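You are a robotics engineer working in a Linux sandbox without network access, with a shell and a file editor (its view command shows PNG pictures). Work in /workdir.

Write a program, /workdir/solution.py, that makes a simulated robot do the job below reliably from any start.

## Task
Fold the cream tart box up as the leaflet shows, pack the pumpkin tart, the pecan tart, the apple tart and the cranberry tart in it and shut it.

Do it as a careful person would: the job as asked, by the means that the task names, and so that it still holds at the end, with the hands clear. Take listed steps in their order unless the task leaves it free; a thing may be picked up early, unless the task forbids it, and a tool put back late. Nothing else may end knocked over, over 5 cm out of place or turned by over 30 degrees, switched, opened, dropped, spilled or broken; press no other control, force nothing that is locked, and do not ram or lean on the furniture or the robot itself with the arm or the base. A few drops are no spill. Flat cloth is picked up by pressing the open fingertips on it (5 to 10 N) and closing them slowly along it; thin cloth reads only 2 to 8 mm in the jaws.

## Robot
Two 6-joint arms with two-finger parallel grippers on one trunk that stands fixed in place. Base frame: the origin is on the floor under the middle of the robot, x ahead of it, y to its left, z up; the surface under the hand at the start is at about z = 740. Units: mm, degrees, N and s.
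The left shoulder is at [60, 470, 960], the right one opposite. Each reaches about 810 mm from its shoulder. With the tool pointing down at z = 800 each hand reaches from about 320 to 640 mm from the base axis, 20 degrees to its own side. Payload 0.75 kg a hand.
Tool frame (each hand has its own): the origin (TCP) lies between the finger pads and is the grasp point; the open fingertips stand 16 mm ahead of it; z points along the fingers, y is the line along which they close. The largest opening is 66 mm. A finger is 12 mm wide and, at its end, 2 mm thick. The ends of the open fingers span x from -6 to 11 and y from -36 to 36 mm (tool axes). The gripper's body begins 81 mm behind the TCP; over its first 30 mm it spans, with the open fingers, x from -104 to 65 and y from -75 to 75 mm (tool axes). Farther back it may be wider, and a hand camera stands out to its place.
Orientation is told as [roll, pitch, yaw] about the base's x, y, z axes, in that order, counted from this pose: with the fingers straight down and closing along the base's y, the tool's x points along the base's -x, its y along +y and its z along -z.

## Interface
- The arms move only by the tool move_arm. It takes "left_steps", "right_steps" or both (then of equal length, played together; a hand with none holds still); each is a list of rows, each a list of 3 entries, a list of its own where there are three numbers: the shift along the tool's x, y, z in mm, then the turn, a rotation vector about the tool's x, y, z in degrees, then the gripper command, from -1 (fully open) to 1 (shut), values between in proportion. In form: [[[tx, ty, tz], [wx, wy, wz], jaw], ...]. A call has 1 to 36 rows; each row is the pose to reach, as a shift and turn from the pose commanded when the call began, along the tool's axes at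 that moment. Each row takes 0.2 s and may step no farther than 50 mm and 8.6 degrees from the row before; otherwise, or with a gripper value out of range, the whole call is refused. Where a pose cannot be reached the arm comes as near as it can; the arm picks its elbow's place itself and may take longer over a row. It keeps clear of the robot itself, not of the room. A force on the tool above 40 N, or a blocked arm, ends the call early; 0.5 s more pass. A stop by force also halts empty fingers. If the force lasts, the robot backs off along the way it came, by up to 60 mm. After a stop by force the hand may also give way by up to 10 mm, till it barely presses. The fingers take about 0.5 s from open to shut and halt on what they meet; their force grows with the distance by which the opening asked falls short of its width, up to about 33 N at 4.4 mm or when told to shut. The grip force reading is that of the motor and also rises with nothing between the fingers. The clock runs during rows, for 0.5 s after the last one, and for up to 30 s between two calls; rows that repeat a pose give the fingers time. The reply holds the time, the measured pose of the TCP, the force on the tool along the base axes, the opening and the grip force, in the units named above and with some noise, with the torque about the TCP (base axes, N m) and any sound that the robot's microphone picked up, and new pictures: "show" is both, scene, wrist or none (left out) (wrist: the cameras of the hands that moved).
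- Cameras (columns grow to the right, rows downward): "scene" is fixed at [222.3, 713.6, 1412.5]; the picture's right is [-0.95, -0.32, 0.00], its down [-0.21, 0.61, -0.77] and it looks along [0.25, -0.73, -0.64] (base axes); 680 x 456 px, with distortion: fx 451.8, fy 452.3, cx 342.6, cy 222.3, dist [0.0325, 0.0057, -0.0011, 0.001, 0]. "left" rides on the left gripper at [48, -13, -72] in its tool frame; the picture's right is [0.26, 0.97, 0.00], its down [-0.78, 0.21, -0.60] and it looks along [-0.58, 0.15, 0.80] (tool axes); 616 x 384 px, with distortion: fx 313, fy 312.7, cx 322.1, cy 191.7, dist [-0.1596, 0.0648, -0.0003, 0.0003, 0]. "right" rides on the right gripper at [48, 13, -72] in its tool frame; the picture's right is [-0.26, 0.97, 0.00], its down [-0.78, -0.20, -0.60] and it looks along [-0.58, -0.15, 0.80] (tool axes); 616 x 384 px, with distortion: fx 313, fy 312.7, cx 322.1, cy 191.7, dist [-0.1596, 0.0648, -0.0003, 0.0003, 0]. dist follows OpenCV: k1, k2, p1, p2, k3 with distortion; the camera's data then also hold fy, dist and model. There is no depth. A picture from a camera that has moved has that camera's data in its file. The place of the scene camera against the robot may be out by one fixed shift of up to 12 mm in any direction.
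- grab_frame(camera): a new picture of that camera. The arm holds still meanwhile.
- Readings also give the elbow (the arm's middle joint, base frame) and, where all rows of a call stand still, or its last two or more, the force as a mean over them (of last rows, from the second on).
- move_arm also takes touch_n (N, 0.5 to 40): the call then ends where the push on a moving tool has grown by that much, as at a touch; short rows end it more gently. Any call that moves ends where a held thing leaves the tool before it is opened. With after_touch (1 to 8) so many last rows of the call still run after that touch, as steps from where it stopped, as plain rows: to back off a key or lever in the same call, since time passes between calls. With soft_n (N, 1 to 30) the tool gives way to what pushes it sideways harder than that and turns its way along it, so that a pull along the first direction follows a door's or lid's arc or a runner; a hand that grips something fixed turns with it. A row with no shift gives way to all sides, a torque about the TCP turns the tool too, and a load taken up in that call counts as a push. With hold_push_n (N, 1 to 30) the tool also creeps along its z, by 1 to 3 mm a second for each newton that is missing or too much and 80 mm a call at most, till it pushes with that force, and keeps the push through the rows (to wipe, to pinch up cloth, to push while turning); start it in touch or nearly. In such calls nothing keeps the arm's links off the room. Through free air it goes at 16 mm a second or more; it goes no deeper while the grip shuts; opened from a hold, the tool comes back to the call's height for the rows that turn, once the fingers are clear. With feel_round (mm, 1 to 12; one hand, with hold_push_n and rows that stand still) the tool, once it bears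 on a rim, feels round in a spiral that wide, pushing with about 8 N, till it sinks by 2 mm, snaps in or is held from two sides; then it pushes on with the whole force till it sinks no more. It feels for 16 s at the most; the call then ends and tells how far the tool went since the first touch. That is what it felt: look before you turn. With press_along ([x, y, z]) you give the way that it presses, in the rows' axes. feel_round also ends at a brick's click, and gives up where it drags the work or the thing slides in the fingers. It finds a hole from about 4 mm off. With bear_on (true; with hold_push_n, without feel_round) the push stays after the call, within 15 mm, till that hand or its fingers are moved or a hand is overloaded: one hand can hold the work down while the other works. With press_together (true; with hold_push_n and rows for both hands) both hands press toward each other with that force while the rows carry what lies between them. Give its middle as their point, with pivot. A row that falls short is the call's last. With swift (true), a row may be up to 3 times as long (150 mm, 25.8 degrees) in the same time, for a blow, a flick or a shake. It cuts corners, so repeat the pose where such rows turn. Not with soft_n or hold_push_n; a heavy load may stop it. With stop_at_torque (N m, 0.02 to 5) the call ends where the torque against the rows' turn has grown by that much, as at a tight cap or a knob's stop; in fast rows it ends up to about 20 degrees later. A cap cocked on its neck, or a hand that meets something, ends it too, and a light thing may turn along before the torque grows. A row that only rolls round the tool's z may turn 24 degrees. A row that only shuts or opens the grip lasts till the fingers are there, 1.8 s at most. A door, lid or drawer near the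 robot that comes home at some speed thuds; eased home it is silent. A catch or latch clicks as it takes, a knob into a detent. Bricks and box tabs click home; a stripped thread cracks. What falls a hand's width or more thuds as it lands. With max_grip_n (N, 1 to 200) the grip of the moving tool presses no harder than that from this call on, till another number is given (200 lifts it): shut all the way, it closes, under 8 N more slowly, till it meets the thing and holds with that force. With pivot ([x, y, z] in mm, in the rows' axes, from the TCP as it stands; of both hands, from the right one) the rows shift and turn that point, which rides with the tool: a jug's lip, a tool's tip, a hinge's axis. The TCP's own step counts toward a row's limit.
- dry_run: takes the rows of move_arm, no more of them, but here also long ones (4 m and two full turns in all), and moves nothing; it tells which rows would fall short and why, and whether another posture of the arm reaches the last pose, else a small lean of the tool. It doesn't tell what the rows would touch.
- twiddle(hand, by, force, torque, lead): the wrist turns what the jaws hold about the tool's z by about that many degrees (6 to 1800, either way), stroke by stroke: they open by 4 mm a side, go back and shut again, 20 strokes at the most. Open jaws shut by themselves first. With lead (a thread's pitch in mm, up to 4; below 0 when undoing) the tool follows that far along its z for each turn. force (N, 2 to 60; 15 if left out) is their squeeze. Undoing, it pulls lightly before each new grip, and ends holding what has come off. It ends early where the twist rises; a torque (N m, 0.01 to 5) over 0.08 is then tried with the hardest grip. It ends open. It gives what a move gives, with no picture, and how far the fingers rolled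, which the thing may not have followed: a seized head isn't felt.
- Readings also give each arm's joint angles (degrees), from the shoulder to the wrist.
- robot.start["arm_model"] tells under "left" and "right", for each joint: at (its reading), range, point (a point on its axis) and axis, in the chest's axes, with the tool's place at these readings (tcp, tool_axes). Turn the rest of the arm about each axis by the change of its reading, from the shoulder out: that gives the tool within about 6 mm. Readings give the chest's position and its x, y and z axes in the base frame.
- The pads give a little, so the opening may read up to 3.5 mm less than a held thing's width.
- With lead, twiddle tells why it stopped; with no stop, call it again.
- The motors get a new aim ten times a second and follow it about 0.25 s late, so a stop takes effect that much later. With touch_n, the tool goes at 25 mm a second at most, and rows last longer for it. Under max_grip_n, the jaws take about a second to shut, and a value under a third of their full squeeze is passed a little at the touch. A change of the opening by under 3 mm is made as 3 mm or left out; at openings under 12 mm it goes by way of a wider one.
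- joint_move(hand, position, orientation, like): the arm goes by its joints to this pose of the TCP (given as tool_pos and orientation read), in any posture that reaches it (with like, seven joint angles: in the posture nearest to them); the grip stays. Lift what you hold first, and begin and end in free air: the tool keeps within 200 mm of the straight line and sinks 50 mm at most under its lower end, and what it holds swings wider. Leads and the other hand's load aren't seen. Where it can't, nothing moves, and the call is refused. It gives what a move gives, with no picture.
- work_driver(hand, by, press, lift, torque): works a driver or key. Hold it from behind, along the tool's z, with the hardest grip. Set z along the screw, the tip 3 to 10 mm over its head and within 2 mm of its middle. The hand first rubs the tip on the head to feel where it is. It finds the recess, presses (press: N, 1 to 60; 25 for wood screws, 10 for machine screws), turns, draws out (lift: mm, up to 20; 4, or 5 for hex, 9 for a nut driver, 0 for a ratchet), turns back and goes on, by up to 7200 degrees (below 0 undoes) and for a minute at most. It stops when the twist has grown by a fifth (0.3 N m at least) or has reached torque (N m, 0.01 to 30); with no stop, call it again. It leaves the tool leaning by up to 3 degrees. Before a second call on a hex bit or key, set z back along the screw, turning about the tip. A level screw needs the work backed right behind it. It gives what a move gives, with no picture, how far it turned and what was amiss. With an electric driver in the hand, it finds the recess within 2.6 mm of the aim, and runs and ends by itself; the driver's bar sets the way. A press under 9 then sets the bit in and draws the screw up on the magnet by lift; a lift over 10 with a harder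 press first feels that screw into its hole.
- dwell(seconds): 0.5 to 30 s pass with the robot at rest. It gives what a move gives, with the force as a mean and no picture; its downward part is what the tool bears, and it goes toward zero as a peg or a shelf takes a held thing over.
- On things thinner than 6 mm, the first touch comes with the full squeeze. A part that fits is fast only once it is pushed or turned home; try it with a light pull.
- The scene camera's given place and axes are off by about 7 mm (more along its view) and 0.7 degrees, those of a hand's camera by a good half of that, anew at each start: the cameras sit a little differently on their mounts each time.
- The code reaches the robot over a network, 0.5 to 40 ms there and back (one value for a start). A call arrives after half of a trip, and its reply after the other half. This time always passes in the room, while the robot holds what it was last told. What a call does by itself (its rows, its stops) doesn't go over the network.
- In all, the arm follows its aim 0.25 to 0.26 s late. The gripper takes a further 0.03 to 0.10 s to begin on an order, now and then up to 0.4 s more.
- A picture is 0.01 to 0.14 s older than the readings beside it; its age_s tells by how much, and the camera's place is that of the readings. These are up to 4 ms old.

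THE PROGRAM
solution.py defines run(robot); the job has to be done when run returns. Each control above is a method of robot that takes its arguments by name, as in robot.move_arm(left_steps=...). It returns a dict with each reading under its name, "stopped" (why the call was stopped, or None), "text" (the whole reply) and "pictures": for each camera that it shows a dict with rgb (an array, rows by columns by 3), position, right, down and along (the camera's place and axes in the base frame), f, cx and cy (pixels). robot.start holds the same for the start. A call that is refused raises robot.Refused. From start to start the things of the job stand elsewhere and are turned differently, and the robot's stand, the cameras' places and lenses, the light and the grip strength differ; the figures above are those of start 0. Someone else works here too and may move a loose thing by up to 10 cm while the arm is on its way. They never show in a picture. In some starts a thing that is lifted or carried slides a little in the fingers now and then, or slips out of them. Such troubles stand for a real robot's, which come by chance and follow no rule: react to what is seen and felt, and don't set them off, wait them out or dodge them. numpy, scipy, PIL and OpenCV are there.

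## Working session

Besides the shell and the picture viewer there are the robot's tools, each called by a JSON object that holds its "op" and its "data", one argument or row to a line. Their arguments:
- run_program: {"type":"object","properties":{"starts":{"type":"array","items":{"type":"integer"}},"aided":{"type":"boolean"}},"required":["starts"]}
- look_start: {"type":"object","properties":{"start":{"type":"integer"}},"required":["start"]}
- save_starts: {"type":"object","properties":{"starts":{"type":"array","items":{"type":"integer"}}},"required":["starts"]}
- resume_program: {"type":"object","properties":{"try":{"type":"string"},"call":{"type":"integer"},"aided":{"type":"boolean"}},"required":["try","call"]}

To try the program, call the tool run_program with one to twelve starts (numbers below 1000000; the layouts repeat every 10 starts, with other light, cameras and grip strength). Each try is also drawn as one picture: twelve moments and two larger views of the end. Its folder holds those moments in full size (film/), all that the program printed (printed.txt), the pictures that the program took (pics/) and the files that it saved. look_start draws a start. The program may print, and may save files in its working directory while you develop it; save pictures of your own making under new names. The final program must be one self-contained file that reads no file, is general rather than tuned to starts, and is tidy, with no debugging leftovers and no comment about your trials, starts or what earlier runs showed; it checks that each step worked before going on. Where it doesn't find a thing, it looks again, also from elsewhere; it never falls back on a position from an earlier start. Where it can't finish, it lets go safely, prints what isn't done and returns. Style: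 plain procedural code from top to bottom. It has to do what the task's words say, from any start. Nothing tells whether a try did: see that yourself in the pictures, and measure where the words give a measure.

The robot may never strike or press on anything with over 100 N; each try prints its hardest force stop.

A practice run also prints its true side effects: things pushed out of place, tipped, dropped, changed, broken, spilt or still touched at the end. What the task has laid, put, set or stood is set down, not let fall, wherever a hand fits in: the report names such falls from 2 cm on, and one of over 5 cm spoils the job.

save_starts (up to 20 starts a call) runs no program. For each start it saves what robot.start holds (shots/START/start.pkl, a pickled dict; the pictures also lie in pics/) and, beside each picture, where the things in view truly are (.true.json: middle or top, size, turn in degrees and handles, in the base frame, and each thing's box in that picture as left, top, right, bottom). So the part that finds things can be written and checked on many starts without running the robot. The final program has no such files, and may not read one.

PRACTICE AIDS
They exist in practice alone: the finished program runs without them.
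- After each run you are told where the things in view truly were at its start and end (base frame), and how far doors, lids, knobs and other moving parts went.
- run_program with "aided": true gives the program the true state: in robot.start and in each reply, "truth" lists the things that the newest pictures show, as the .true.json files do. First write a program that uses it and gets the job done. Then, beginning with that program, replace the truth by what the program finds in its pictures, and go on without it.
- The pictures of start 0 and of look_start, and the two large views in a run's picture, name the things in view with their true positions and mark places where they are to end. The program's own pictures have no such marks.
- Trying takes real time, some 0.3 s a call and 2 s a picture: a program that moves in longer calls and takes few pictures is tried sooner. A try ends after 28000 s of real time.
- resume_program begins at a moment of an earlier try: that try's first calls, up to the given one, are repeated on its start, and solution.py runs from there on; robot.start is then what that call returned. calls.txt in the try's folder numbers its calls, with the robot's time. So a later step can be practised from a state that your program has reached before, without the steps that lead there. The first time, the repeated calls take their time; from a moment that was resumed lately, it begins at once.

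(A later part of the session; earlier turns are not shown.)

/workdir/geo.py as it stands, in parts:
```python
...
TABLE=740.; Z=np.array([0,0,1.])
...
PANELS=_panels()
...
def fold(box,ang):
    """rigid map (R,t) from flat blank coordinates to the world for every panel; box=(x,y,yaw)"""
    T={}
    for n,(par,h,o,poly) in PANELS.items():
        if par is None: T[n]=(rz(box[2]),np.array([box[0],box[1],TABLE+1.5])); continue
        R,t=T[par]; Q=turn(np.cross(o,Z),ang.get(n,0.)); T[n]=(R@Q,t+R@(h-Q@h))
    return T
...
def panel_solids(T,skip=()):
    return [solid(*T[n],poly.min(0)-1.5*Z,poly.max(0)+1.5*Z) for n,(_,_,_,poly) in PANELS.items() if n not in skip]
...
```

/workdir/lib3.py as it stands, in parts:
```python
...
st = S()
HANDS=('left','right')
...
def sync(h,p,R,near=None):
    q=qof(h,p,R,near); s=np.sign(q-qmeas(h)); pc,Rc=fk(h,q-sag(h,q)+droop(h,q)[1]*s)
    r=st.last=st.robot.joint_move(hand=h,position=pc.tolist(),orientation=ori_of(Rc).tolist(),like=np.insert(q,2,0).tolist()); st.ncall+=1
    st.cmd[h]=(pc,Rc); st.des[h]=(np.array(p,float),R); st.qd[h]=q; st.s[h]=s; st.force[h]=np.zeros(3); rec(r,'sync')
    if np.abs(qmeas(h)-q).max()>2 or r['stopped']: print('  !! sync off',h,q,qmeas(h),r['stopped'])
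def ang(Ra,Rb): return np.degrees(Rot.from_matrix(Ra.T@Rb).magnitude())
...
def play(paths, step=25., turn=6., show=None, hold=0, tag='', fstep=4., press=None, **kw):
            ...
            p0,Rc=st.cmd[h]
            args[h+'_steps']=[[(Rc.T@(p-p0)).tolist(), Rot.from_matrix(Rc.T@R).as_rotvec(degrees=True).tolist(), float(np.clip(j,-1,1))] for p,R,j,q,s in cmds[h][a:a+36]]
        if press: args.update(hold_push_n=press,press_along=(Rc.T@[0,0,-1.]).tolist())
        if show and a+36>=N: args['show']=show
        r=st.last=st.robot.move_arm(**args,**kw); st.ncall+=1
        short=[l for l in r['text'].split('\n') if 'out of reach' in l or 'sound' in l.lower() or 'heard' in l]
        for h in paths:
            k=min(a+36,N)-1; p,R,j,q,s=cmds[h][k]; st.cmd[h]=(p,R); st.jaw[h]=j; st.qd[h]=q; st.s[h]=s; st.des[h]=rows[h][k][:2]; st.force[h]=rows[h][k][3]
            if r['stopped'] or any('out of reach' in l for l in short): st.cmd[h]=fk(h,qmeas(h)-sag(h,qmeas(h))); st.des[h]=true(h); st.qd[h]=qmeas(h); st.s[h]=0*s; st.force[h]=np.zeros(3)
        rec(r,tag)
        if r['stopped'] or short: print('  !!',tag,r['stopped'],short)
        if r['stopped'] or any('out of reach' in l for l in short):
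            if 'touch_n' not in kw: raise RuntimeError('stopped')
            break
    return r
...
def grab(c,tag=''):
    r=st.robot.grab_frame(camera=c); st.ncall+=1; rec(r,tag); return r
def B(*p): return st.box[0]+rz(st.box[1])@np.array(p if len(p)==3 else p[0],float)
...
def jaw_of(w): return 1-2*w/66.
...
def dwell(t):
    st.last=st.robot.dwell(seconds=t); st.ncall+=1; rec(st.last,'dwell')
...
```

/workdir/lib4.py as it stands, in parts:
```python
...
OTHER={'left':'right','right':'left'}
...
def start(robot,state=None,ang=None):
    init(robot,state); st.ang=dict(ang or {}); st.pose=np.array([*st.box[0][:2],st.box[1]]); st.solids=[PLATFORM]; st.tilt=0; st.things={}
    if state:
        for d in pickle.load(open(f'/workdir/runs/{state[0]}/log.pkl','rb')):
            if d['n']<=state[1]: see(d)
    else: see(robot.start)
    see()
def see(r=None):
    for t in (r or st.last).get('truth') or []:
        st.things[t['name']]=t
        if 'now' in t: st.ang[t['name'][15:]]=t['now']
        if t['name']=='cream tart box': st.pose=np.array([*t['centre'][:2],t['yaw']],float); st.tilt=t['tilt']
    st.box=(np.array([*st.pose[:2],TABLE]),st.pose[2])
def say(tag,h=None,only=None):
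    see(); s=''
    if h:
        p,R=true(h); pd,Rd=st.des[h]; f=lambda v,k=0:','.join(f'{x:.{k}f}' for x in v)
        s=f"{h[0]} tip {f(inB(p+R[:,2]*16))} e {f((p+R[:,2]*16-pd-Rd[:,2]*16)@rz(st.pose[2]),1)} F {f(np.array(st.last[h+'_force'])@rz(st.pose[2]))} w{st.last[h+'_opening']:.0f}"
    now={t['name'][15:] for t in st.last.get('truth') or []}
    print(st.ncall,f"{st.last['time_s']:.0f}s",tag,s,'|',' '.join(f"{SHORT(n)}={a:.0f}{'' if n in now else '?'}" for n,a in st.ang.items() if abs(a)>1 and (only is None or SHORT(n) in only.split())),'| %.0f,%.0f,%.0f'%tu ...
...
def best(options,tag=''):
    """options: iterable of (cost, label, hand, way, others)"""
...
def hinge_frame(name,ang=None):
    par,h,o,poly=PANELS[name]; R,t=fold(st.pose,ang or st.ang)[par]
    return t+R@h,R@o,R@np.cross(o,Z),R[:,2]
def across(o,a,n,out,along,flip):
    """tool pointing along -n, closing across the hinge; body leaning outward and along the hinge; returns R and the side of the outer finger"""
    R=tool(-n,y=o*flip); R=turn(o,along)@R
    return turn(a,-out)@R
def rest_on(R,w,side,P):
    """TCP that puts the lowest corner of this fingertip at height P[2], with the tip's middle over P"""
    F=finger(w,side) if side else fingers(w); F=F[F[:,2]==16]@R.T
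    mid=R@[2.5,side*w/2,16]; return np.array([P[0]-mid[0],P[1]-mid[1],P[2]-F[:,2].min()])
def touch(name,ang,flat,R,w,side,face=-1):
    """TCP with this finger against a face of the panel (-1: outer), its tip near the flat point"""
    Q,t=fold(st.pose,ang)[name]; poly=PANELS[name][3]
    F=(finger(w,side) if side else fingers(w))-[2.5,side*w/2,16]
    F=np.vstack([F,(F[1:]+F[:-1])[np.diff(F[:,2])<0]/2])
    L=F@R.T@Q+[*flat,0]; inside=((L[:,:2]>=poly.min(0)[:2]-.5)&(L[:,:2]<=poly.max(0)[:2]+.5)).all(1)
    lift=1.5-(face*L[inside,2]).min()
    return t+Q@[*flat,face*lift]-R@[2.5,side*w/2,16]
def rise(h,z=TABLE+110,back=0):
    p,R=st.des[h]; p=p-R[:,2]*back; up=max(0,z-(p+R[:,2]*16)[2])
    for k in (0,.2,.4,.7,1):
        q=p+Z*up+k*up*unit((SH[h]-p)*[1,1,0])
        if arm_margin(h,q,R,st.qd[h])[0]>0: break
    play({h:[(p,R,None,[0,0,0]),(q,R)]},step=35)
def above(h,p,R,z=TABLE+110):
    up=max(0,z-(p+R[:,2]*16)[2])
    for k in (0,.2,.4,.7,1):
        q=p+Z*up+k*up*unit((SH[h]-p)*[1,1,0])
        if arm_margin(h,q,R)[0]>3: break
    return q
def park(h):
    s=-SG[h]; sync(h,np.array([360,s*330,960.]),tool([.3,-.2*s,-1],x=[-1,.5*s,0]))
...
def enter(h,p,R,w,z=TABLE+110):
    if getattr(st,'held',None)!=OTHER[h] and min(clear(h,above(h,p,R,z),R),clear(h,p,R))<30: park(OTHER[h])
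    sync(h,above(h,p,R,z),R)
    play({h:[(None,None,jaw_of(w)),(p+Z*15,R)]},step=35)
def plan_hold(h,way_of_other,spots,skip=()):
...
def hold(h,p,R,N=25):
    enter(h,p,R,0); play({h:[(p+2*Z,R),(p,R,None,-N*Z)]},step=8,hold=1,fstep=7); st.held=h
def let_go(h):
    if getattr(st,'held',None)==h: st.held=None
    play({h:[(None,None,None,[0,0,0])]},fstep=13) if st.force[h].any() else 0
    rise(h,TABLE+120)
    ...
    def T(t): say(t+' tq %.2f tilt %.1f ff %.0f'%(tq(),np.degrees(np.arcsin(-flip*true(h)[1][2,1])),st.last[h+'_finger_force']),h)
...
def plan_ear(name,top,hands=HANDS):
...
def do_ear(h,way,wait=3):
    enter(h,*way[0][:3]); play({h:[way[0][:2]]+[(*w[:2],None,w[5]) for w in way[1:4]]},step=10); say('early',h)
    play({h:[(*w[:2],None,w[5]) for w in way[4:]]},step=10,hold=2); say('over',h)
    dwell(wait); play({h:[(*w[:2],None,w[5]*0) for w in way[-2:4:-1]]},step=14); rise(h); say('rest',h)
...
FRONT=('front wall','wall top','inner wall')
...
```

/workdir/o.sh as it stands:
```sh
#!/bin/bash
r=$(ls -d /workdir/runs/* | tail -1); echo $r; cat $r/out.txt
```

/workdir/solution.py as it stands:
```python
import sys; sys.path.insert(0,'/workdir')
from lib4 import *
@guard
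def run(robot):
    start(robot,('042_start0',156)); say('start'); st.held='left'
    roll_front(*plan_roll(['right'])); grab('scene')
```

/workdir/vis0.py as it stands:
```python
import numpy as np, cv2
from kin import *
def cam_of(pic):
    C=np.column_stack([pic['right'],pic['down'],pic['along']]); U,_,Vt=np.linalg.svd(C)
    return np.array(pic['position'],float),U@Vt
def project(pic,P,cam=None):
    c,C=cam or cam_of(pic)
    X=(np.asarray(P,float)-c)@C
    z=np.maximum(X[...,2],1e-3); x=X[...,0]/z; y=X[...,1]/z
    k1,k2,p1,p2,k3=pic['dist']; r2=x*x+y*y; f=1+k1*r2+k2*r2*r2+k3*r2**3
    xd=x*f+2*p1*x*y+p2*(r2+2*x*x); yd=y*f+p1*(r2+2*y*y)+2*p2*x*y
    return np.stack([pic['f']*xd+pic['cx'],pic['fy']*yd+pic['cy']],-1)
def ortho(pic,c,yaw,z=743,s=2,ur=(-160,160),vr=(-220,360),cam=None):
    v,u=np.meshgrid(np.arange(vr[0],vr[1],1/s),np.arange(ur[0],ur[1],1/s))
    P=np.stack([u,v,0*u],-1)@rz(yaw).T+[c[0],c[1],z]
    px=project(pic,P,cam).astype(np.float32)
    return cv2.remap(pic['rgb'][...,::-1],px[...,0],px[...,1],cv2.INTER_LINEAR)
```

{"op": "resume_program", "data": {
  "try": "042_start0",
  "call": 156,
  "aided": true
}}

```text
start 0: the program ran to its end; ended at 569 s after 11 calls; force stops 0; side effects: tart box is still touched; tart box front is still touched; tart box inner is still touched; picture: runs/044_start0/film.png
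truly, at the start (base frame, mm): cream tart box middle [425.0, 19.0, 741.0], turned 13.0 degrees; pumpkin tart middle [360.0, -273.0, 762.0], turned -77.0 degrees; cream tart box inside top [424.0, 21.0, 743.0], turned 13.0 degrees; pecan tart middle [379.0, -356.0, 762.0], turned -37.0 degrees; apple tart middle [454.0, -252.0, 762.0], turned 3.0 degrees; cranberry tart middle [472.0, -335.0, 762.0], turned 43.0 degrees; cream tart box left side middle [321.0, -5.0, 741.0], turned to 0.0 degrees (shut 90.0, open 0.0); cream tart box left front ear middle [345.0, -110.0, 741.0], turned to -0.0 degrees (shut 90.0, open 0.0); cream tart box left back ear middle [296.0, 99.0, 741.0], turned to 0.0 degrees (shut 90.0, open 0.0); cream tart box front wall middle [449.0, -85.0, 741.0], turned to -0.0 degrees (shut 90.0, open 0.0); cream tart box back wall middle [400.0, 124.0, 741.0], turned to -0.0 degrees (shut 90.0, open 0.0); cream tart box wall top middle [456.0, -113.0, 741.0], turned to -0.0 degrees (shut 90.0, open 0.0); cream tart box inner wall middle [463.0, -141.0, 741.0], turned to -0.0 degrees (shut 90.0, open 0.0); cream tart box left lid wing middle [282.0, 204.0, 741.0], turned to 0.0 degrees (shut 90.0, open 0.0); serving board middle [416.0, -304.0, 746.0], turned -77.0 degrees; cream tart box right side middle [529.0, 44.0, 741.0], turned to -0.0 degrees (shut 90.0, open 0.0)
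truly, at the end (base frame, mm): cream tart box middle [381.0, 99.0, 741.0], turned 16.0 degrees; pumpkin tart middle [360.0, -273.0, 762.0], turned -77.0 degrees; cream tart box inside top [380.0, 101.0, 743.0], turned 16.0 degrees; pecan tart middle [379.0, -356.0, 762.0], turned -37.0 degrees; apple tart middle [454.0, -252.0, 762.0], turned 3.0 degrees; cranberry tart middle [472.0, -335.0, 762.0], turned 43.0 degrees; cream tart box wall top middle [402.0, 22.0, 794.0], turned to 57.0 degrees (shut 90.0, open 0.0); cream tart box inner wall middle [399.0, 36.0, 774.0], turned to 98.7 degrees (shut 90.0, open 0.0); cream tart box front wall middle [403.0, 20.0, 767.0], turned to 88.6 degrees (shut 90.0, open 0.0); cream tart box back wall middle [351.0, 203.0, 742.0], turned to 0.2 degrees (shut 90.0, open 0.0); cream tart box right front ear middle [454.0, 38.0, 769.0], turned to 89.5 degrees (shut 90.0, open 0.0); cream tart box right back ear middle [411.0, 194.0, 768.0], turned to 79.9 degrees (shut 90.0, open 0.0); cream tart box left back ear middle [306.0, 163.0, 768.0], turned to 83.3 degrees (shut 90.0, open 0.0); cream tart box right side middle [460.0, 122.0, 767.0], turned to 86.9 degrees (shut 90.0, open 0.0); cream tart box left side middle [301.0, 77.0, 767.0], turned to 86.9 degrees (shut 90.0, open 0.0); cream tart box lid middle [324.0, 301.0, 742.0], turned to -0.2 degrees (shut 90.0, open 0.0)
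truly, parts that move: cream tart box left side turns from 90 (shut) to 0 (open) degrees: 0 at the start, 0 to 86.9 on the way, 86.9 at the end; cream tart box left front ear turns from 90 (shut) to 0 (open) degrees: -0 at the start, -0 to 98.3 on the way, 89.5 at the end; cream tart box left back ear turns from 90 (shut) to 0 (open) degrees: 0 at the start, 0 to 83.3 on the way, 83.3 at the end; cream tart box front wall turns from 90 (shut) to 0 (open) degrees: -0 at the start, -0 to 91.7 on the way, 88.6 at the end; cream tart box back wall turns from 90 (shut) to 0 (open) degrees: -0 at the start, -0 to 0.2 on the way, 0.2 at the end; cream tart box wall top turns from 90 (shut) to 0 (open) degrees: -0 at the start, -0 to 57 on the way, 57 at the end; cream tart box inner wall turns from 90 (shut) to 0 (open) degrees: -0 at the start, -0 to 98.7 on the way, 98.7 at the end; cream tart box left lid wing turns from 90 (shut) to 0 (open) degrees: 0 at the start, 0 to 0 on the way, 0 at the end
```

```bash
cd /workdir; ./o.sh
```

```text
/workdir/runs/044_start0
156 553s start  | RBE=80 LBE=83 RS=76 LS=80 IW=9 LFE=86 WT=32 RFE=86 FW=58 | 380,99,16 
   plan roll front right (10, 12, 1) margin 29 
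160 561s roll r tip -3,-92,77 e -0.7,0.2,-0.6 F -3,-4,2 w66 | RS=76 LS=80 IW=10 LFE=91 WT=37 RFE=93 FW=88 | 380,99,16 
161 562s roll r tip -2,-83,69 e 0.3,1.7,1.5 F -4,-3,3 w66 | RS=77 LS=80 IW=14 LFE=98 WT=43 RFE=102 FW=91 | 380,99,16 
162 563s roll r tip -2,-74,62 e 0.0,-1.5,3.2 F -8,-8,7 w49 | RS=79 LS=81 IW=28 LFE=98 WT=44 RFE=104 FW=92 | 380,99,16 
163 565s roll r tip 0,-72,55 e 2.5,-0.8,6.8 F -4,-3,8 w52 | RS=81 LS=81 IW=48 LFE=97 WT=41 RFE=104 FW=91 | 380,99,16 
164 566s roll r tip 1,-66,54 e 3.3,3.7,14.9 F -9,-10,15 w44 | RS=83 LS=82 IW=47 LFE=98 WT=46 RFE=105 FW=92 | 380,99,16 
165 567s roll r tip 1,-64,52 e 3.7,6.6,21.9 F -11,-11,20 w36 | RS=84 LS=82 IW=54 LFE=97 WT=44 RFE=105 FW=91 | 380,99,16 
166 568s roll r tip -1,-69,31 e 1.9,3.0,6.5 F -3,-4,6 w28 | RS=86 LS=86 IW=86 LFE=92 WT=56 RFE=92 FW=90 | 380,99,16 
  !!  stopped in row 2 (right hand): the held thing left the tool; the commanded pose is now the measured one []
Traceback (most recent call last):
  File "/workdir/lib3.py", line 126, in run
    try: f(robot)
         ~^^^^^^^
  File "solution.py", line 6, in run
    roll_front(*plan_roll(['right'])); grab('scene')
    ~~~~~~~~~~^^^^^^^^^^^^^^^^^^^^^^^
  File "/workdir/lib4.py", line 230, in roll_front
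    for k in [slice(1,4)]+[slice(i,i+1) for i in range(4,11)]: play({h:[(*w[:2],jaw_of(w[2]),w[5]) for w in way[k]]},step=6,turn=3); say('roll',h,only)
                                                               ~~~~^^^^^^^^^^^^^^^^^^^^^^^^^^^^^^^^^^^^^^^^^^^^^^^^^^^^^^^^^^^^^^^^
  File "/workdir/lib3.py", line 90, in play
    if 'touch_n' not in kw: raise RuntimeError('stopped')
                            ^^^^^^^^^^^^^^^^^^^^^^^^^^^^^
RuntimeError: stopped
```

```bash
cd /workdir; python - <<'E'
s=open('lib3.py').read()
s=s.replace("""        if r['stopped'] or any('out of reach' in l for l in short):
            if 'touch_n' not in kw""","""        if r['stopped'] and 'held thing left' in r['stopped']:
            import re
            k=a+int(re.search(r'row (\\d+)',r['stopped']).group(1))-1
            return play({h:rows[h][k:] for h in paths},step,turn,show,0,tag,100,press,**kw)
        if r['stopped'] or any('out of reach' in l for l in short):
            if 'touch_n' not in kw""")
open('lib3.py','w').write(s)
s=open('lib4.py').read()
s+='''
ROLL=[(-42,80,25,None,0,0),(0,82,25,None,1.5,0),(20,78,25,None,2.5,-1),(29,71,25,-16,2,-3),(31,64,25,-8,0,-4),(28,57,25,-5,-1,-4),(26,48,22,-5,-1,-4),(23,38,16,-4.5,-1,-3),(17,30,8,-4,0,-2),(11,24,2,-3,0,-1)]
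def plan_roll(hands=HANDS):
    c,o,a,n=hinge_frame('front wall'); opts=[]; S=panel_solids(fold(st.pose,{**st.ang,'front wall':88,'wall top':45,'inner wall':45})); Sf=panel_solids(fold(st.pose,st.ang),FRONT+('floor','left front ear','right front ear'))
    for h,k,along,flip in itertools.product(hands,(1,.8),(0,-12,12,-24,24,-34,34),(1,-1)):
        way=[]
        for v,z,lean,ov,fv,fz in ROLL:
            R=across(o,a,n,lean*k,along,flip); w=66 if ov is None else (v-ov)/abs(R[:,1]@o)
            way.append((c-o*v+Z*(z-1.5)-R@[2.5,-flip*w/2,16],R,w,Sf,S,-o*fv+Z*fz))
        opts.append((abs(along)/6+(1-k)*40,(k*25,along,flip),h,[x[:5] for x in way],())); st.extra[(h,k*25,along,flip)]=way
    label,h,way=best(opts,'roll front')
    return h,st.extra[(h,*label)]
def roll_front(h,way):
    only='FW WT IW LS RS LFE RFE'
    enter(h,*way[0][:3],TABLE+130); play({h:[way[0][:2]]})
    for k in [slice(1,3)]+[slice(i,i+1) for i in range(3,len(way))]: play({h:[(*w[:2],jaw_of(w[2]),w[5]) for w in way[k]]},step=6,turn=3); say('roll',h,only)
    r=play({h:[(None,None,1)]},hold=2,show='both'); say('squeeze',h,only)
    play({h:[(None,None,jaw_of(35),[0,0,0])]},hold=2); say('open',h,only); rise(h,back=40); say('rest',h)
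'''
open('lib4.py','w').write(s)
E
```

```text
(no output)
```

{"op": "resume_program", "data": {
  "try": "042_start0",
  "call": 156,
  "aided": true
}}

```text
start 0: the program ran to its end; ended at 572 s after 15 calls; force stops 0; side effects: tart box is still touched; picture: runs/045_start0/film.png
truly, at the start (base frame, mm): cream tart box middle [425.0, 19.0, 741.0], turned 13.0 degrees; pumpkin tart middle [360.0, -273.0, 762.0], turned -77.0 degrees; cream tart box inside top [424.0, 21.0, 743.0], turned 13.0 degrees; pecan tart middle [379.0, -356.0, 762.0], turned -37.0 degrees; apple tart middle [454.0, -252.0, 762.0], turned 3.0 degrees; cranberry tart middle [472.0, -335.0, 762.0], turned 43.0 degrees; cream tart box left side middle [321.0, -5.0, 741.0], turned to 0.0 degrees (shut 90.0, open 0.0); cream tart box left front ear middle [345.0, -110.0, 741.0], turned to -0.0 degrees (shut 90.0, open 0.0); cream tart box left back ear middle [296.0, 99.0, 741.0], turned to 0.0 degrees (shut 90.0, open 0.0); cream tart box front wall middle [449.0, -85.0, 741.0], turned to -0.0 degrees (shut 90.0, open 0.0); cream tart box back wall middle [400.0, 124.0, 741.0], turned to -0.0 degrees (shut 90.0, open 0.0); cream tart box wall top middle [456.0, -113.0, 741.0], turned to -0.0 degrees (shut 90.0, open 0.0); cream tart box inner wall middle [463.0, -141.0, 741.0], turned to -0.0 degrees (shut 90.0, open 0.0); cream tart box left lid wing middle [282.0, 204.0, 741.0], turned to 0.0 degrees (shut 90.0, open 0.0); serving board middle [416.0, -304.0, 746.0], turned -77.0 degrees; cream tart box right side middle [529.0, 44.0, 741.0], turned to -0.0 degrees (shut 90.0, open 0.0)
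truly, at the end (base frame, mm): cream tart box middle [381.0, 100.0, 741.0], turned 16.0 degrees; pumpkin tart middle [360.0, -273.0, 762.0], turned -77.0 degrees; cream tart box inside top [381.0, 102.0, 743.0], turned 16.0 degrees; pecan tart middle [379.0, -356.0, 762.0], turned -37.0 degrees; cream tart box inner wall middle [408.0, 10.0, 813.0], turned to 27.5 degrees (shut 90.0, open 0.0); cream tart box back wall middle [351.0, 203.0, 742.0], turned to 0.2 degrees (shut 90.0, open 0.0); cream tart box right back ear middle [416.0, 197.0, 773.0], turned to 79.9 degrees (shut 90.0, open 0.0); cream tart box left back ear middle [303.0, 162.0, 772.0], turned to 83.3 degrees (shut 90.0, open 0.0); cream tart box wall top middle [411.0, -4.0, 788.0], turned to 36.1 degrees (shut 90.0, open 0.0); cream tart box right side middle [465.0, 125.0, 766.0], turned to 76.5 degrees (shut 90.0, open 0.0); cream tart box left side middle [299.0, 76.0, 767.0], turned to 79.7 degrees (shut 90.0, open 0.0); cream tart box front wall middle [408.0, 9.0, 763.0], turned to 58.3 degrees (shut 90.0, open 0.0); cream tart box left front ear middle [348.0, 7.0, 772.0], turned to 86.4 degrees (shut 90.0, open 0.0); cream tart box right front ear middle [460.0, 40.0, 773.0], turned to 85.9 degrees (shut 90.0, open 0.0); cream tart box lid middle [323.0, 301.0, 742.0], turned to -0.2 degrees (shut 90.0, open 0.0); cream tart box right lid wing middle [415.0, 331.0, 742.0], turned to 0.0 degrees (shut 90.0, open 0.0)
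truly, parts that move: cream tart box left side turns from 90 (shut) to 0 (open) degrees: 0 at the start, 0 to 84.1 on the way, 79.7 at the end; cream tart box left front ear turns from 90 (shut) to 0 (open) degrees: -0 at the start, -0 to 112.3 on the way, 86.4 at the end; cream tart box left back ear turns from 90 (shut) to 0 (open) degrees: 0 at the start, 0 to 83.3 on the way, 83.3 at the end; cream tart box front wall turns from 90 (shut) to 0 (open) degrees: -0 at the start, -0 to 93.3 on the way, 58.3 at the end; cream tart box back wall turns from 90 (shut) to 0 (open) degrees: -0 at the start, -0 to 0.2 on the way, 0.2 at the end; cream tart box wall top turns from 90 (shut) to 0 (open) degrees: -0 at the start, -0 to 69.7 on the way, 36.1 at the end; cream tart box inner wall turns from 90 (shut) to 0 (open) degrees: -0 at the start, -0 to 55.6 on the way, 27.5 at the end; cream tart box left lid wing turns from 90 (shut) to 0 (open) degrees: 0 at the start, 0 to 0 on the way, 0 at the end
```

```bash
cd /workdir; ./o.sh
```

```text
/workdir/runs/045_start0
156 553s start  | RBE=80 LBE=83 RS=76 LS=80 IW=9 LFE=86 WT=32 RFE=86 FW=58 | 380,99,16 
   plan roll front right (25, 12, -1) margin 30 
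160 561s roll r tip 2,-90,65 e -0.9,1.6,0.2 F -4,-4,1 w66 | RS=76 LS=80 IW=10 LFE=96 WT=35 RFE=98 FW=91 | 380,99,16 
161 562s roll r tip 2,-77,60 e -0.6,-1.9,-1.1 F -4,-5,2 w49 | RS=78 LS=79 IW=13 LFE=108 WT=46 RFE=105 FW=93 | 380,99,16 
162 563s roll r tip 3,-72,57 e 0.2,-2.0,1.5 F -8,-7,9 w43 | RS=79 LS=79 IW=18 LFE=107 WT=50 RFE=108 FW=93 | 380,99,16 
163 564s roll r tip 4,-69,57 e 1.6,1.4,7.7 F -5,-4,10 w37 | RS=80 LS=80 IW=19 LFE=108 WT=52 RFE=109 FW=93 | 380,99,16 
164 564s roll r tip 4,-67,56 e 1.5,3.9,13.7 F -10,-7,15 w34 | RS=81 LS=81 IW=24 LFE=109 WT=54 RFE=110 FW=93 | 380,99,16 
165 566s roll r tip 3,-66,55 e 1.0,6.6,20.3 F -15,-11,21 w30 | RS=82 LS=82 IW=34 LFE=109 WT=50 RFE=110 FW=93 | 380,99,16 
166 567s roll r tip 4,-67,55 e 2.3,8.3,26.2 F -16,-13,25 w27 | RS=82 LS=82 IW=56 LFE=107 WT=38 RFE=108 FW=92 | 381,100,16 
167 568s roll r tip 6,-68,58 e 4.8,10.0,33.3 F -12,-9,27 w19 | RS=83 LS=83 IW=42 LFE=109 WT=50 RFE=110 FW=92 | 381,100,16 
168 570s squeeze r tip 9,-71,58 e 7.9,7.6,34.1 F -9,-7,29 w0 | RS=84 LS=84 IW=21 LFE=112 WT=64 RFE=113 FW=92 | 381,100,16 
169 571s open r tip 9,-65,59 e 8.1,13.7,34.9 F -7,-3,20 w35 | RS=84 LS=84 IW=26 LFE=100 WT=70 RFE=99 FW=81 | 381,100,16 
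170 572s rest r tip -6,-79,110 e 0.7,1.0,0.1 F 2,1,-3 w35 | RBE=80 LBE=83 RS=76 LS=80 IW=28 LFE=86 WT=36 RFE=86 FW=58 | 381,100,16 
```

```bash
cd /workdir; cat >> lib4.py <<'E'
def plan_roll(hands=HANDS,r=43):
    c,o,a,n=hinge_frame('front wall'); opts=[]; a0=np.array([st.ang[k] for k in FRONT]); e=np.array([0,a0[1],a0[2]])
    for h,k,along,flip in itertools.product(hands,(1,.7),(0,-12,12,-24,24,-34,34),(1,-1)):
        way=[]
        for th,out,ov,fv,fz,dr in [(a0-[12,3,3],20,None,0,0,0),(a0,20,None,0,0,0),(e+[75,2,1],20,None,1,-.5,0),(e+[87,5,2],20,None,1.5,-1,0),((89,46,16),20,None,1.5,-2,0),((88,51,24),20,None,.5,-3,1),((85,54,32),20,-14,0,-3,1),((83,57,42),20,-11,-.5,-3,2),((83,60,54),20,-9,-1,-3,3),((85,66,64),15,-6,-1,-3,6),((87,74,72),8,-4,-1,-2,9),((89,82,80),2,-3,-1,-1,11)]:
            R=across(o,a,n,out*k,along,flip); ang={**st.ang,**dict(zip(FRONT,th))}; T=fold(st.pose,ang)
            Q,t=T['inner wall']; tip=t+Q@[0,-138.7-r+dr,-1.5]; w=66 if ov is None else min(66,(np.dot(c-tip,o)-ov)/abs(R[:,1]@o))
            p=touch('inner wall',ang,(0,-138.7-r+dr),R,w,-flip)
            way.append((p,R,w,panel_solids(T,FRONT+('floor','left front ear','right front ear')),panel_solids(T),-o*fv+Z*fz))
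        opts.append((abs(along)/6+(1-k)*20,(k*20,along,flip),h,[x[:5] for x in way],())); st.extra[(h,k*20,along,flip)]=way
    label,h,way=best(opts,'roll front')
    return h,st.extra[(h,*label)]
E
sed -i 's/for k in \[slice(1,3)\]+\[slice(i,i+1) for i in range(3,len(way))\]/for k in [slice(1,4)]+[slice(i,i+1) for i in range(4,len(way))]/' lib4.py
```

```text
(no output)
```

{"op": "resume_program", "data": {
  "try": "042_start0",
  "call": 156,
  "aided": true
}}

```text
start 0: the program ran to its end; ended at 575 s after 16 calls; force stops 0; side effects: tart box is still touched; picture: runs/046_start0/film.png
truly, at the start (base frame, mm): cream tart box middle [425.0, 19.0, 741.0], turned 13.0 degrees; pumpkin tart middle [360.0, -273.0, 762.0], turned -77.0 degrees; cream tart box inside top [424.0, 21.0, 743.0], turned 13.0 degrees; pecan tart middle [379.0, -356.0, 762.0], turned -37.0 degrees; apple tart middle [454.0, -252.0, 762.0], turned 3.0 degrees; cranberry tart middle [472.0, -335.0, 762.0], turned 43.0 degrees; cream tart box left side middle [321.0, -5.0, 741.0], turned to 0.0 degrees (shut 90.0, open 0.0); cream tart box left front ear middle [345.0, -110.0, 741.0], turned to -0.0 degrees (shut 90.0, open 0.0); cream tart box left back ear middle [296.0, 99.0, 741.0], turned to 0.0 degrees (shut 90.0, open 0.0); cream tart box front wall middle [449.0, -85.0, 741.0], turned to -0.0 degrees (shut 90.0, open 0.0); cream tart box back wall middle [400.0, 124.0, 741.0], turned to -0.0 degrees (shut 90.0, open 0.0); cream tart box wall top middle [456.0, -113.0, 741.0], turned to -0.0 degrees (shut 90.0, open 0.0); cream tart box inner wall middle [463.0, -141.0, 741.0], turned to -0.0 degrees (shut 90.0, open 0.0); cream tart box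 left lid wing middle [282.0, 204.0, 741.0], turned to 0.0 degrees (shut 90.0, open 0.0); serving board middle [416.0, -304.0, 746.0], turned -77.0 degrees; cream tart box right side middle [529.0, 44.0, 741.0], turned to -0.0 degrees (shut 90.0, open 0.0)
truly, at the end (base frame, mm): cream tart box middle [381.0, 99.0, 741.0], turned 16.0 degrees; pumpkin tart middle [360.0, -273.0, 762.0], turned -77.0 degrees; cream tart box inside top [380.0, 101.0, 743.0], turned 16.0 degrees; pecan tart middle [379.0, -356.0, 762.0], turned -37.0 degrees; cream tart box back wall middle [351.0, 203.0, 742.0], turned to 0.1 degrees (shut 90.0, open 0.0); cream tart box inner wall middle [404.0, 16.0, 804.0], turned to 59.4 degrees (shut 90.0, open 0.0); cream tart box right back ear middle [416.0, 196.0, 773.0], turned to 79.9 degrees (shut 90.0, open 0.0); cream tart box left back ear middle [302.0, 162.0, 772.0], turned to 83.3 degrees (shut 90.0, open 0.0); cream tart box wall top middle [410.0, -5.0, 789.0], turned to 32.6 degrees (shut 90.0, open 0.0); cream tart box right side middle [465.0, 123.0, 766.0], turned to 76.5 degrees (shut 90.0, open 0.0); cream tart box left side middle [298.0, 76.0, 767.0], turned to 79.7 degrees (shut 90.0, open 0.0); cream tart box front wall middle [407.0, 8.0, 763.0], turned to 58.5 degrees (shut 90.0, open 0.0); cream tart box left front ear middle [347.0, 7.0, 772.0], turned to 86.4 degrees (shut 90.0, open 0.0); cream tart box right front ear middle [459.0, 38.0, 773.0], turned to 86.1 degrees (shut 90.0, open 0.0); cream tart box lid middle [323.0, 301.0, 742.0], turned to -0.2 degrees (shut 90.0, open 0.0); cream tart box right lid wing middle [416.0, 330.0, 742.0], turned to 0.0 degrees (shut 90.0, open 0.0)
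truly, parts that move: cream tart box left side turns from 90 (shut) to 0 (open) degrees: 0 at the start, 0 to 87 on the way, 79.7 at the end; cream tart box left front ear turns from 90 (shut) to 0 (open) degrees: -0 at the start, -0 to 99.4 on the way, 86.4 at the end; cream tart box left back ear turns from 90 (shut) to 0 (open) degrees: 0 at the start, 0 to 83.3 on the way, 83.3 at the end; cream tart box front wall turns from 90 (shut) to 0 (open) degrees: -0 at the start, -0 to 91.8 on the way, 58.5 at the end; cream tart box back wall turns from 90 (shut) to 0 (open) degrees: -0 at the start, -0 to 0.2 on the way, 0.1 at the end; cream tart box wall top turns from 90 (shut) to 0 (open) degrees: -0 at the start, -0 to 52.8 on the way, 32.6 at the end; cream tart box inner wall turns from 90 (shut) to 0 (open) degrees: -0 at the start, -0 to 114.9 on the way, 59.4 at the end; cream tart box left lid wing turns from 90 (shut) to 0 (open) degrees: 0 at the start, 0 to 0 on the way, 0 at the end
```

```bash
cd /workdir; ./o.sh
```

```text
/workdir/runs/046_start0
156 553s start  | RBE=80 LBE=83 RS=76 LS=80 IW=9 LFE=86 WT=32 RFE=86 FW=58 | 380,99,16 
   plan roll front right (20, 12, -1) margin 30 
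160 562s roll r tip 2,-83,78 e -0.5,0.2,-0.8 F -4,-4,1 w66 | RS=76 LS=80 IW=11 LFE=92 WT=37 RFE=94 FW=88 | 380,99,16 
161 563s roll r tip 2,-72,70 e -0.5,1.1,0.1 F -6,-5,2 w66 | RS=77 LS=80 IW=16 LFE=98 WT=42 RFE=102 FW=92 | 380,99,16 
162 564s roll r tip 3,-69,64 e 0.3,1.2,3.4 F -5,-4,6 w66 | RS=78 LS=80 IW=26 LFE=98 WT=41 RFE=103 FW=92 | 380,99,16 
163 565s roll r tip 3,-66,60 e 0.6,2.5,4.0 F -6,-3,6 w59 | RS=79 LS=81 IW=29 LFE=99 WT=45 RFE=104 FW=92 | 380,99,16 
164 566s roll r tip 3,-63,56 e 1.0,4.6,7.7 F -2,-1,7 w54 | RS=80 LS=82 IW=30 LFE=99 WT=49 RFE=106 FW=92 | 380,99,16 
165 568s roll r tip 2,-60,48 e 0.0,7.6,9.0 F -1,1,8 w49 | RS=83 LS=82 IW=45 LFE=98 WT=48 RFE=106 FW=91 | 380,99,16 
166 569s roll r tip 4,-62,47 e 1.3,6.1,15.6 F -9,-6,16 w42 | RS=84 LS=82 IW=67 LFE=99 WT=34 RFE=104 FW=92 | 380,99,16 
167 570s roll r tip 6,-69,35 e 3.1,1.5,8.1 F -6,-4,9 w28 | RS=85 LS=85 IW=94 LFE=91 WT=43 RFE=91 FW=89 | 380,99,16 
168 571s roll r tip 5,-72,33 e 2.4,1.8,8.8 F -5,-3,8 w21 | RS=86 LS=86 IW=105 LFE=90 WT=46 RFE=90 FW=89 | 380,99,16 
169 573s squeeze r tip 5,-76,32 e 3.2,-1.8,8.2 F -5,-6,10 w12 | RS=87 LS=87 IW=115 LFE=90 WT=53 RFE=90 FW=90 | 381,99,16 
170 574s open r tip 4,-72,29 e 2.6,1.6,4.8 F 2,1,2 w35 | RS=87 LS=87 IW=96 LFE=89 WT=48 RFE=89 FW=88 | 381,99,16 
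171 575s rest r tip -7,-74,110 e -0.5,0.9,0.1 F 1,2,-2 w35 | RBE=80 LBE=83 RS=76 LS=80 IW=59 LFE=86 WT=33 RFE=86 FW=58 | 381,99,16 
```

```bash
cd /workdir; for r in runs/03[3-9]_* runs/04[0-2]_*; do echo "== $r"; sed -n '5,30p' $r/solution.py | cut -c1-220; done; grep -h "" runs/036_start0/out.txt | cut -c1-170 | head -60
```

```text
== runs/033_start0
    start(robot,('032_start0',50)); say('start')
    rise('right'); park('right'); let_go('left'); say('up')
    carry('left side',(385,95,15),['left'])
    pick('right side',50.7,(-45,0),['left'])
    g=fold_side('right side'); robot.grab_frame(camera='scene'); st.ncall+=1
== runs/034_start0
    start(robot,('033_start0',60)); say('start')
    pick('right side',50.7,(-45,0),['left'])
    want(st.ang['right side']>5)
    g=fold_side('right side'); robot.grab_frame(camera='scene'); st.ncall+=1
== runs/035_start0
    start(robot,('033_start0',60)); say('start'); h='left'; name='right side'; width=50.7
    for err,s,along,flip in ((0,-45,0,1),(-1,-20,0,1),(1,-45,-20,1),(0,-20,-20,-1)):
        see(); c,o,a,n=hinge_frame(name); print('trial',err,s,along,flip)
        def O(out,w,r,z=0,j=None,F=None): R=across(o,a,n,out+err,along,flip); return rest_on(R,w,flip,c+a*s+o*(r+1)+Z*(z-1.5)),R,j,F
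        def I(out,w,r,j=None,F=None): R=across(o,a,n,out+err,along,flip); return rest_on(R,w,-flip,c+a*s+o*r+Z*1.5),R,j,F
        def T(t): say(t+' tq %.2f tilt %.1f ff %.0f'%(np.dot(st.last[h+'_wrist_torque'],a),np.degrees(np.arcsin(-flip*true(h)[1][2,1])),st.last[h+'_finger_force']),h,'RS')
        enter(h,*O(4.5,66,width+5)[:2],66,TABLE+60); play({h:[O(4.5,66,width+5,3)]},step=8); T('hover')
        play({h:[O(4.5,66,width+5,0,None,-2*Z)]*3+[O(4.5,66,width-3,0,None,-2*Z-2*o)]},step=2,hold=2,press=2); T('slid')
        p=true(h); r=np.dot(p[0]+p[1]@[2.5,flip*33,16]-c,o)
        play({h:[O(4.5,66,r,0,None,-16*Z)]},hold=2); T('pressed')
        for out,w in ((3.5,63),(2.5,60),(1.5,57),(.5,54)):
            play({h:[O(out,w,r,0,jaw_of(w))]},max_grip_n=12,turn=.5); T(f'sweep {out}')
        play({h:[I(-8,54,r-55)]},turn=2,hold=1,press=16); T('turn')
        play({h:[I(2,54,r-55)]},turn=3); play({h:[(None,None,-1,[0,0,0])]},max_grip_n=200); let_go(h); say('end')
== runs/036_start0
    start(robot,('033_start0',60)); say('start'); h='left'; name='right side'; width=50.7
    for N,s,along,flip,top in ((7,-45,0,1,8),(7,-20,-20,1,8),(12,-45,-20,-1,8),(5,-20,-30,1,8),(7,-45,-10,1,34)):
        see(); c,o,a,n=hinge_frame(name); print('trial',N,s,along,flip)
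        def I(out,w,j=None,F=None,z=0): R=across(o,a,n,out,along,flip); return rest_on(R,w,-flip,c+a*s+o*(width-63+(66-w)/2)+Z*(1.5+z)),R,j,F
        tq=lambda:np.dot(st.last[h+'_wrist_torque'],a)
        def T(t): say(t+' tq %.2f tilt %.1f ff %.0f'%(tq(),np.degrees(np.arcsin(-flip*true(h)[1][2,1])),st.last[h+'_finger_force']),h,'RS')
        out=3.2; enter(h,*I(out,66)[:2],66,TABLE+60); play({h:[I(out,66,z=3)]},step=8); play({h:[I(out,66,None,-15*Z)]},hold=1); T('pressed')
        while tq()>-.15 and out>0: out-=.25+max(tq(),0)*.6; play({h:[I(out,66)]}); T(f'sweep {out:.1f}')
        play({h:[I(out,66,1)]},max_grip_n=N); T('grip'); w=st.last[h+'_opening']
        for b in sorted({8,min(top,20),top}):
            play({h:[I(-b,w)]},turn=2.5); T('turn')
        if top<10: play({h:[I(2,w)]},turn=3)
        play({h:[(None,None,-1,[0,0,0])]},max_grip_n=200); let_go(h); say('end')
== runs/037_start0
    start(robot,('033_start0',60)); say('start'); h='left'; name='right side'; width=50.7
    for N,s,along,flip,top,FF,P in ((8,-45,0,1,8,27,None),(8,-20,-20,1,8,20,20),(12,-45,-20,-1,8,27,None),(12,-20,-30,1,8,20,20),(8,-45,-10,1,34,20,20)):
        see(); c,o,a,n=hinge_frame(name); print('trial',N,s,along,flip,FF,P)
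        def I(out,w,j=None,F=None,z=0): R=across(o,a,n,out,along,flip); return rest_on(R,w,-flip,c+a*s+o*(width-63+(66-w)/2)+Z*(1.5+z)),R,j,F
        tq=lambda:np.dot(st.last[h+'_wrist_torque'],a)
        def T(t): say(t+' tq %.2f tilt %.1f ff %.0f'%(tq(),np.degrees(np.arcsin(-flip*true(h)[1][2,1])),st.last[h+'_finger_force']),h,'RS')
        out=3.; enter(h,*I(out,66)[:2],66,TABLE+60); play({h:[I(out,66,z=3)]},step=8); play({h:[I(out,66,None,-FF*Z)]},hold=3 if P else 1,press=P); T('pressed')
        while tq()>-.25 and out>0: out-=.3+max(tq(),0)*.8; play({h:[I(out,66)]})
        T(f'sweep {out:.1f}')
        play({h:[I(out,66,1)]},max_grip_n=N); T('grip'); w=st.last[h+'_opening']
        for b in sorted({8,min(top,20),top}):
            play({h:[I(-b,w)]},turn=2.5,press=P); T('turn')
        if top<10: play({h:[I(2,w)]},turn=3,press=P)
        play({h:[(None,None,jaw_of(min(66,w+3)),[0,0,0])]},max_grip_n=200,fstep=10); let_go(h); say('end')
== runs/038_start0
    start(robot,('033_start0',60)); say('start')
    pick('right side',50.7,(-45,0),['left'])
    want(st.ang['right side']>5)
    g=fold_side('right side'); grab('scene')
    for e in ('right back ear','left back ear'):
        see(); h,way=plan_ear(e,155,['left']); do_ear(h,way)
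    grab('scene')
== runs/039_start0
    start(robot,('033_start0',60)); say('start')
    pick('right side',50.7,(-45,0),['left'])
    want(st.ang['right side']>5)
    g=fold_side('right side'); grab('scene')
    for e in ('right back ear','left back ear'):
        see(); h,way=plan_ear(e,155,['left']); do_ear(h,way)
    grab('scene')
== runs/040_start0
    start(robot,('039_start0',73)); say('start')
    g=fold_side('right side',135)
    for e in ('right back ear','left back ear'):
        see(); h,way=plan_ear(e,142,['left']); do_ear(h,way)
    let_go('right'); see(); ways=[plan_ear(e,142,['right'])[1] for e in ('right front ear','left front ear')]
    park('right'); hold('left',*plan_hold('left',ways[0]+ways[1],[(0,30),(0,45),(0,10)])); say('hold','left')
    for e in ('right front ear','left front ear'):
        see(); h,way=plan_ear(e,142,['right']); do_ear(h,way)
    grab('scene')
== runs/041_start0
    start(robot,('040_start0',91)); say('start'); st.held='right'
    for e in ('left back ear',):
        see(); h,way=plan_ear(e,142,['left']); do_ear(h,way)
    let_go('right'); see(); ways=[plan_ear(e,142,['right'])[1] for e in ('right front ear','left front ear')]
    park('right'); hold('left',*plan_hold('left',ways[0]+ways[1],[(0,30),(0,45),(0,10)])); say('hold','left')
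    for e in ('right front ear','left front ear'):
        see(); h,way=plan_ear(e,142,['right']); do_ear(h,way)
    grab('scene')
    pick('inner wall',48.5,(-0,10,-10),['right'],gap0=62)
    grab('scene')
== runs/042_start0
    start(robot,('041_start0',133)); say('start'); st.held='left'
    raise_front(*plan_raise(['right'])); grab('scene'); see()
    roll_front(*plan_roll(['right'])); grab('scene')
60 338s start  | LS=79 | 386,96,14 
trial 7 -45 0 1
64 343s pressed tq 0.13 tilt 3.3 ff 0 l tip 102,43,1 e 0.3,0.6,-0.5 F -1,2,7 w66 |  | 386,96,14 
65 344s sweep 2.9 tq 0.29 tilt 2.8 ff 0 l tip 103,43,-0 e 0.5,0.6,-1.7 F -1,-1,6 w66 |  | 386,96,14 
66 344s sweep 2.5 tq 0.10 tilt 2.7 ff 0 l tip 103,43,1 e 1.0,0.6,-1.1 F 1,-1,6 w66 |  | 386,96,14 
67 345s sweep 2.1 tq -0.47 tilt 2.4 ff 0 l tip 103,43,0 e 1.0,0.8,-1.3 F 3,-3,10 w66 |  | 386,96,14 
68 351s grip tq -0.34 tilt 2.3 ff 5 l tip 100,43,-0 e -0.8,0.6,-2.2 F 1,-1,6 w61 |  | 387,96,14 
69 353s turn tq -0.10 tilt -7.8 ff 0 l tip 96,43,5 e -2.9,-0.3,-2.3 F 1,-1,1 w51 |  | 389,96,14 
72 357s end  | LS=79 | 396,98,14 
trial 7 -20 -20 1
76 362s pressed tq 0.09 tilt 3.1 ff 0 l tip 101,19,3 e -1.1,1.6,-0.6 F 0,0,8 w66 |  | 396,98,14 
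77 363s sweep 2.9 tq 0.22 tilt 2.8 ff 0 l tip 101,19,3 e -1.2,1.5,-1.0 F -0,-1,9 w66 |  | 396,98,14 
78 364s sweep 2.5 tq 0.13 tilt 2.6 ff 0 l tip 101,20,3 e -1.0,1.9,-1.6 F 1,-0,10 w66 |  | 396,98,14 
79 364s sweep 2.2 tq -0.12 tilt 2.6 ff 0 l tip 101,20,2 e -1.4,1.9,-2.0 F 2,-1,8 w66 |  | 396,98,14 
80 365s sweep 1.9 tq -0.24 tilt 2.4 ff 0 l tip 101,19,3 e -0.8,1.7,-2.0 F 2,-1,9 w66 |  | 396,98,14 
81 371s grip tq -0.37 tilt 2.1 ff 5 l tip 101,19,3 e -1.7,1.4,-1.5 F 2,-2,6 w62 |  | 396,98,14 
82 373s turn tq -0.18 tilt -7.4 ff 0 l tip 93,19,8 e -5.0,-0.1,-2.3 F 0,-1,4 w46 |  | 400,97,14 
85 378s end  | LS=78 | 417,99,14 
trial 12 -45 -20 -1
89 384s pressed tq 0.23 tilt 3.1 ff 0 l tip 102,49,0 e -0.4,1.5,-1.9 F 0,0,10 w65 |  | 417,99,14 
90 385s sweep 2.8 tq 0.23 tilt 3.1 ff 0 l tip 101,48,0 e -1.0,1.1,-2.2 F 1,1,9 w65 |  | 417,99,14 
91 386s sweep 2.4 tq 0.10 tilt 2.6 ff 0 l tip 102,49,0 e -0.4,1.3,-2.3 F 0,1,10 w65 |  | 417,99,14 
92 386s sweep 2.1 tq 0.04 tilt 2.7 ff 0 l tip 102,49,0 e -0.4,1.3,-2.4 F 1,-0,8 w65 |  | 417,99,14 
93 387s sweep 1.8 tq -0.41 tilt 2.2 ff 0 l tip 102,48,1 e -0.3,0.9,-2.3 F 3,-1,8 w66 |  | 417,99,14 
94 393s grip tq -0.14 tilt 1.7 ff 6 l tip 114,49,2 e 3.8,4.2,-1.4 F 3,-0,6 w35 |  | 410,98,15 
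95 394s turn tq -0.16 tilt -7.4 ff 0 l tip 107,48,3 e -1.9,3.3,-4.1 F 0,0,8 w16 |  | 411,98,15 
98 399s end  | LS=78 | 424,100,13 
trial 5 -20 -30 1
102 406s pressed tq 0.15 tilt 2.8 ff 0 l tip 103,20,4 e 0.5,1.8,-1.0 F 0,0,7 w66 |  | 424,100,13 
103 406s sweep 2.9 tq 0.04 tilt 2.7 ff 0 l tip 103,20,3 e 0.5,1.9,-2.0 F 1,-1,9 w66 |  | 424,100,13 
104 407s sweep 2.6 tq 0.07 tilt 2.7 ff 0 l tip 103,20,3 e 0.5,1.9,-2.1 F 1,-0,8 w66 |  | 424,100,13 
105 408s sweep 2.3 tq -0.25 tilt 2.5 ff 0 l tip 102,19,3 e 0.1,1.6,-2.3 F 4,-2,9 w66 |  | 424,100,13 
106 413s grip tq -0.17 tilt 2.5 ff 5 l tip 101,20,4 e 0.2,1.7,-1.6 F 3,-2,6 w59 |  | 425,100,13 
107 416s turn tq -0.13 tilt -7.5 ff 0 l tip 89,18,8 e -5.5,-0.9,-3.1 F 0,-1,4 w33 |  | 432,99,14 
110 421s end  | LS=78 | 455,102,13 
trial 7 -45 -10 1
114 426s pressed tq 0.16 tilt 3.5 ff 0 l tip 101,43,2 e -1.5,0.7,-0.8 F -2,2,10 w65 |  | 455,102,13 
115 427s sweep 2.9 tq 0.21 tilt 3.3 ff 0 l tip 100,43,1 e -1.7,1.0,-1.6 F -2,2,10 w65 |  | 455,102,13 
116 427s sweep 2.5 tq 0.23 tilt 3.0 ff 0 l tip 101,43,1 e -1.5,0.9,-2.0 F 0,-1,10 w65 |  | 455,102,13 
117 428s sweep 2.1 tq 0.04 tilt 2.7 ff 0 l tip 101,44,0 e -1.6,1.4,-3.0 F 1,-0,10 w65 |  | 455,102,13 
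118 429s sweep 1.8 tq -0.01 tilt 2.6 ff 0 l tip 100,43,1 e -1.9,0.7,-2.2 F 1,-1,9 w65 |  | 455,102,13 
119 430s sweep 1.6 tq -0.09 tilt 2.5 ff 0 l tip 101,43,1 e -1.7,0.9,-2.4 F -1,-0,8 w65 |  | 455,102,13 
120 430s sweep 1.3 tq -0.51 tilt 1.9 ff 1 l tip 101,44,1 e -1.2,1.2,-2.6 F 2,-2,9 w66 |  | 455,102,13 
121 436s grip tq -0.26 tilt 1.4 ff 4 l tip 102,43,1 e -0.0,1.0,-2.5 F 3,-3,6 w58 |  | 455,102,13 
122 438s turn tq -0.28 tilt -7.6 ff 1 l tip 98,43,6 e -2.6,0.3,-2.9 F 1,-2,8 w44 |  | 456,102,13 
123 440s turn tq 0.02 tilt -19.2 ff 26 l tip 87,47,4 e -5.6,4.1,-10.6 F 0,-0,-0 w0 |  | 463,103,13 
124 442s turn tq 0.02 tilt -32.6 ff 26 l tip 86,50,4 e -5.1,7.2,-17.7 F 4,-4,-2 w0 |  | 461,103,13 
126 445s end  | LS=78 | 446,99,12 
```

```bash
cd /workdir; cat >> lib4.py <<'E'
def plan_side(name,top,hands=HANDS):
    c,o,a,n=hinge_frame(name); sg=PANELS[name][2][0]; opts=[]; a0=st.ang[name]
    fam=[k for k in PANELS if k==name or PANELS[k][0]==name]
    steps=[(0,60),(0,45),(22,42),(35,40),(50,39),(65,38)] if a0<40 else [(a0-16,38),(a0-4,38)]
    steps+=[(th,38) for th in (80,95,110,122,134,143,151) if th<top]+[(top,38)]
    for h,v,out,along,flip in itertools.product(hands,(-40,40),(30,25),(0,-12,12,-24,24,-36,36),(1,-1)):
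        R=across(o,a,n,out,along,flip); way=[]
        for th,r in steps:
            ang={**st.ang,name:max(th,a0) if a0<40 else th}; T=fold(st.pose,ang)
            p=touch(name,ang,(sg*(81.5+r),v),R,66,flip) if th else rest_on(R,66,flip,B(sg*(81.5+r),v,.5))
            Sf=panel_solids(T,fam+['floor','front wall','back wall']); way.append((p,R,66,Sf,panel_solids(T),T[name][0][:,2]*np.interp(th,[0,50,135,143,151,160],[0,5,6.5,10,16,20])*(th>a0)))
        opts.append((abs(along)/6+(30-out),(v,out,along,flip),h,[w[:5] for w in way],()))
        st.extra[(h,v,out,along,flip)]=way
    label,h,way=best(opts,'fold '+name)
    return h,label,st.extra[(h,*label)]
def fold_side(name,top=132,hands=HANDS,wait=8):
    see(); h,label,way=plan_side(name,top,hands); g=OTHER[h]; sg=PANELS[name][2][0]; v=-np.sign(label[0])
    sync(h,above(h,*way[0][:2]),way[0][1]); hold(g,*plan_hold(g,way,[(sg*10,v*45),(-sg*10,v*50),(-sg*30,v*50),(0,v*65)])); say('hold',g)
    h,label,way=plan_side(name,top,[h])
    enter(h,*way[0][:3]); play({h:[w[:2] for w in way[:2]]},step=6,hold=1); say('under',h)
    play({h:[(*w[:2],None,w[5]) for w in way[2:]]},step=8,hold=2); say('over',h)
    dwell(wait); say('held',h)
    play({h:[(*w[:2],None,w[5]*.3) for w in way[-2:-9:-1]]},step=14,fstep=8); rise(h); say('rest',h)
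    return g
E
cat > solution.py <<'E'
import sys; sys.path.insert(0,'/workdir')
from lib4 import *
@guard
def run(robot):
    start(robot,('039_start0',73)); say('start')
    g=fold_side('right side',158); let_go(g)
    g=fold_side('left side',158); grab('scene')
    let_go(g); see(); ways=[plan_ear(e,142,['right'])[1] for e in ('right front ear','left front ear')]
    park('right'); hold('left',*plan_hold('left',ways[0]+ways[1],[(0,30),(0,45),(0,10)])); say('hold','left')
    for e in ('right front ear','left front ear'):
        see(); h,way=plan_ear(e,142,['right']); do_ear(h,way)
    grab('scene')
E
```

```text
(no output)
```

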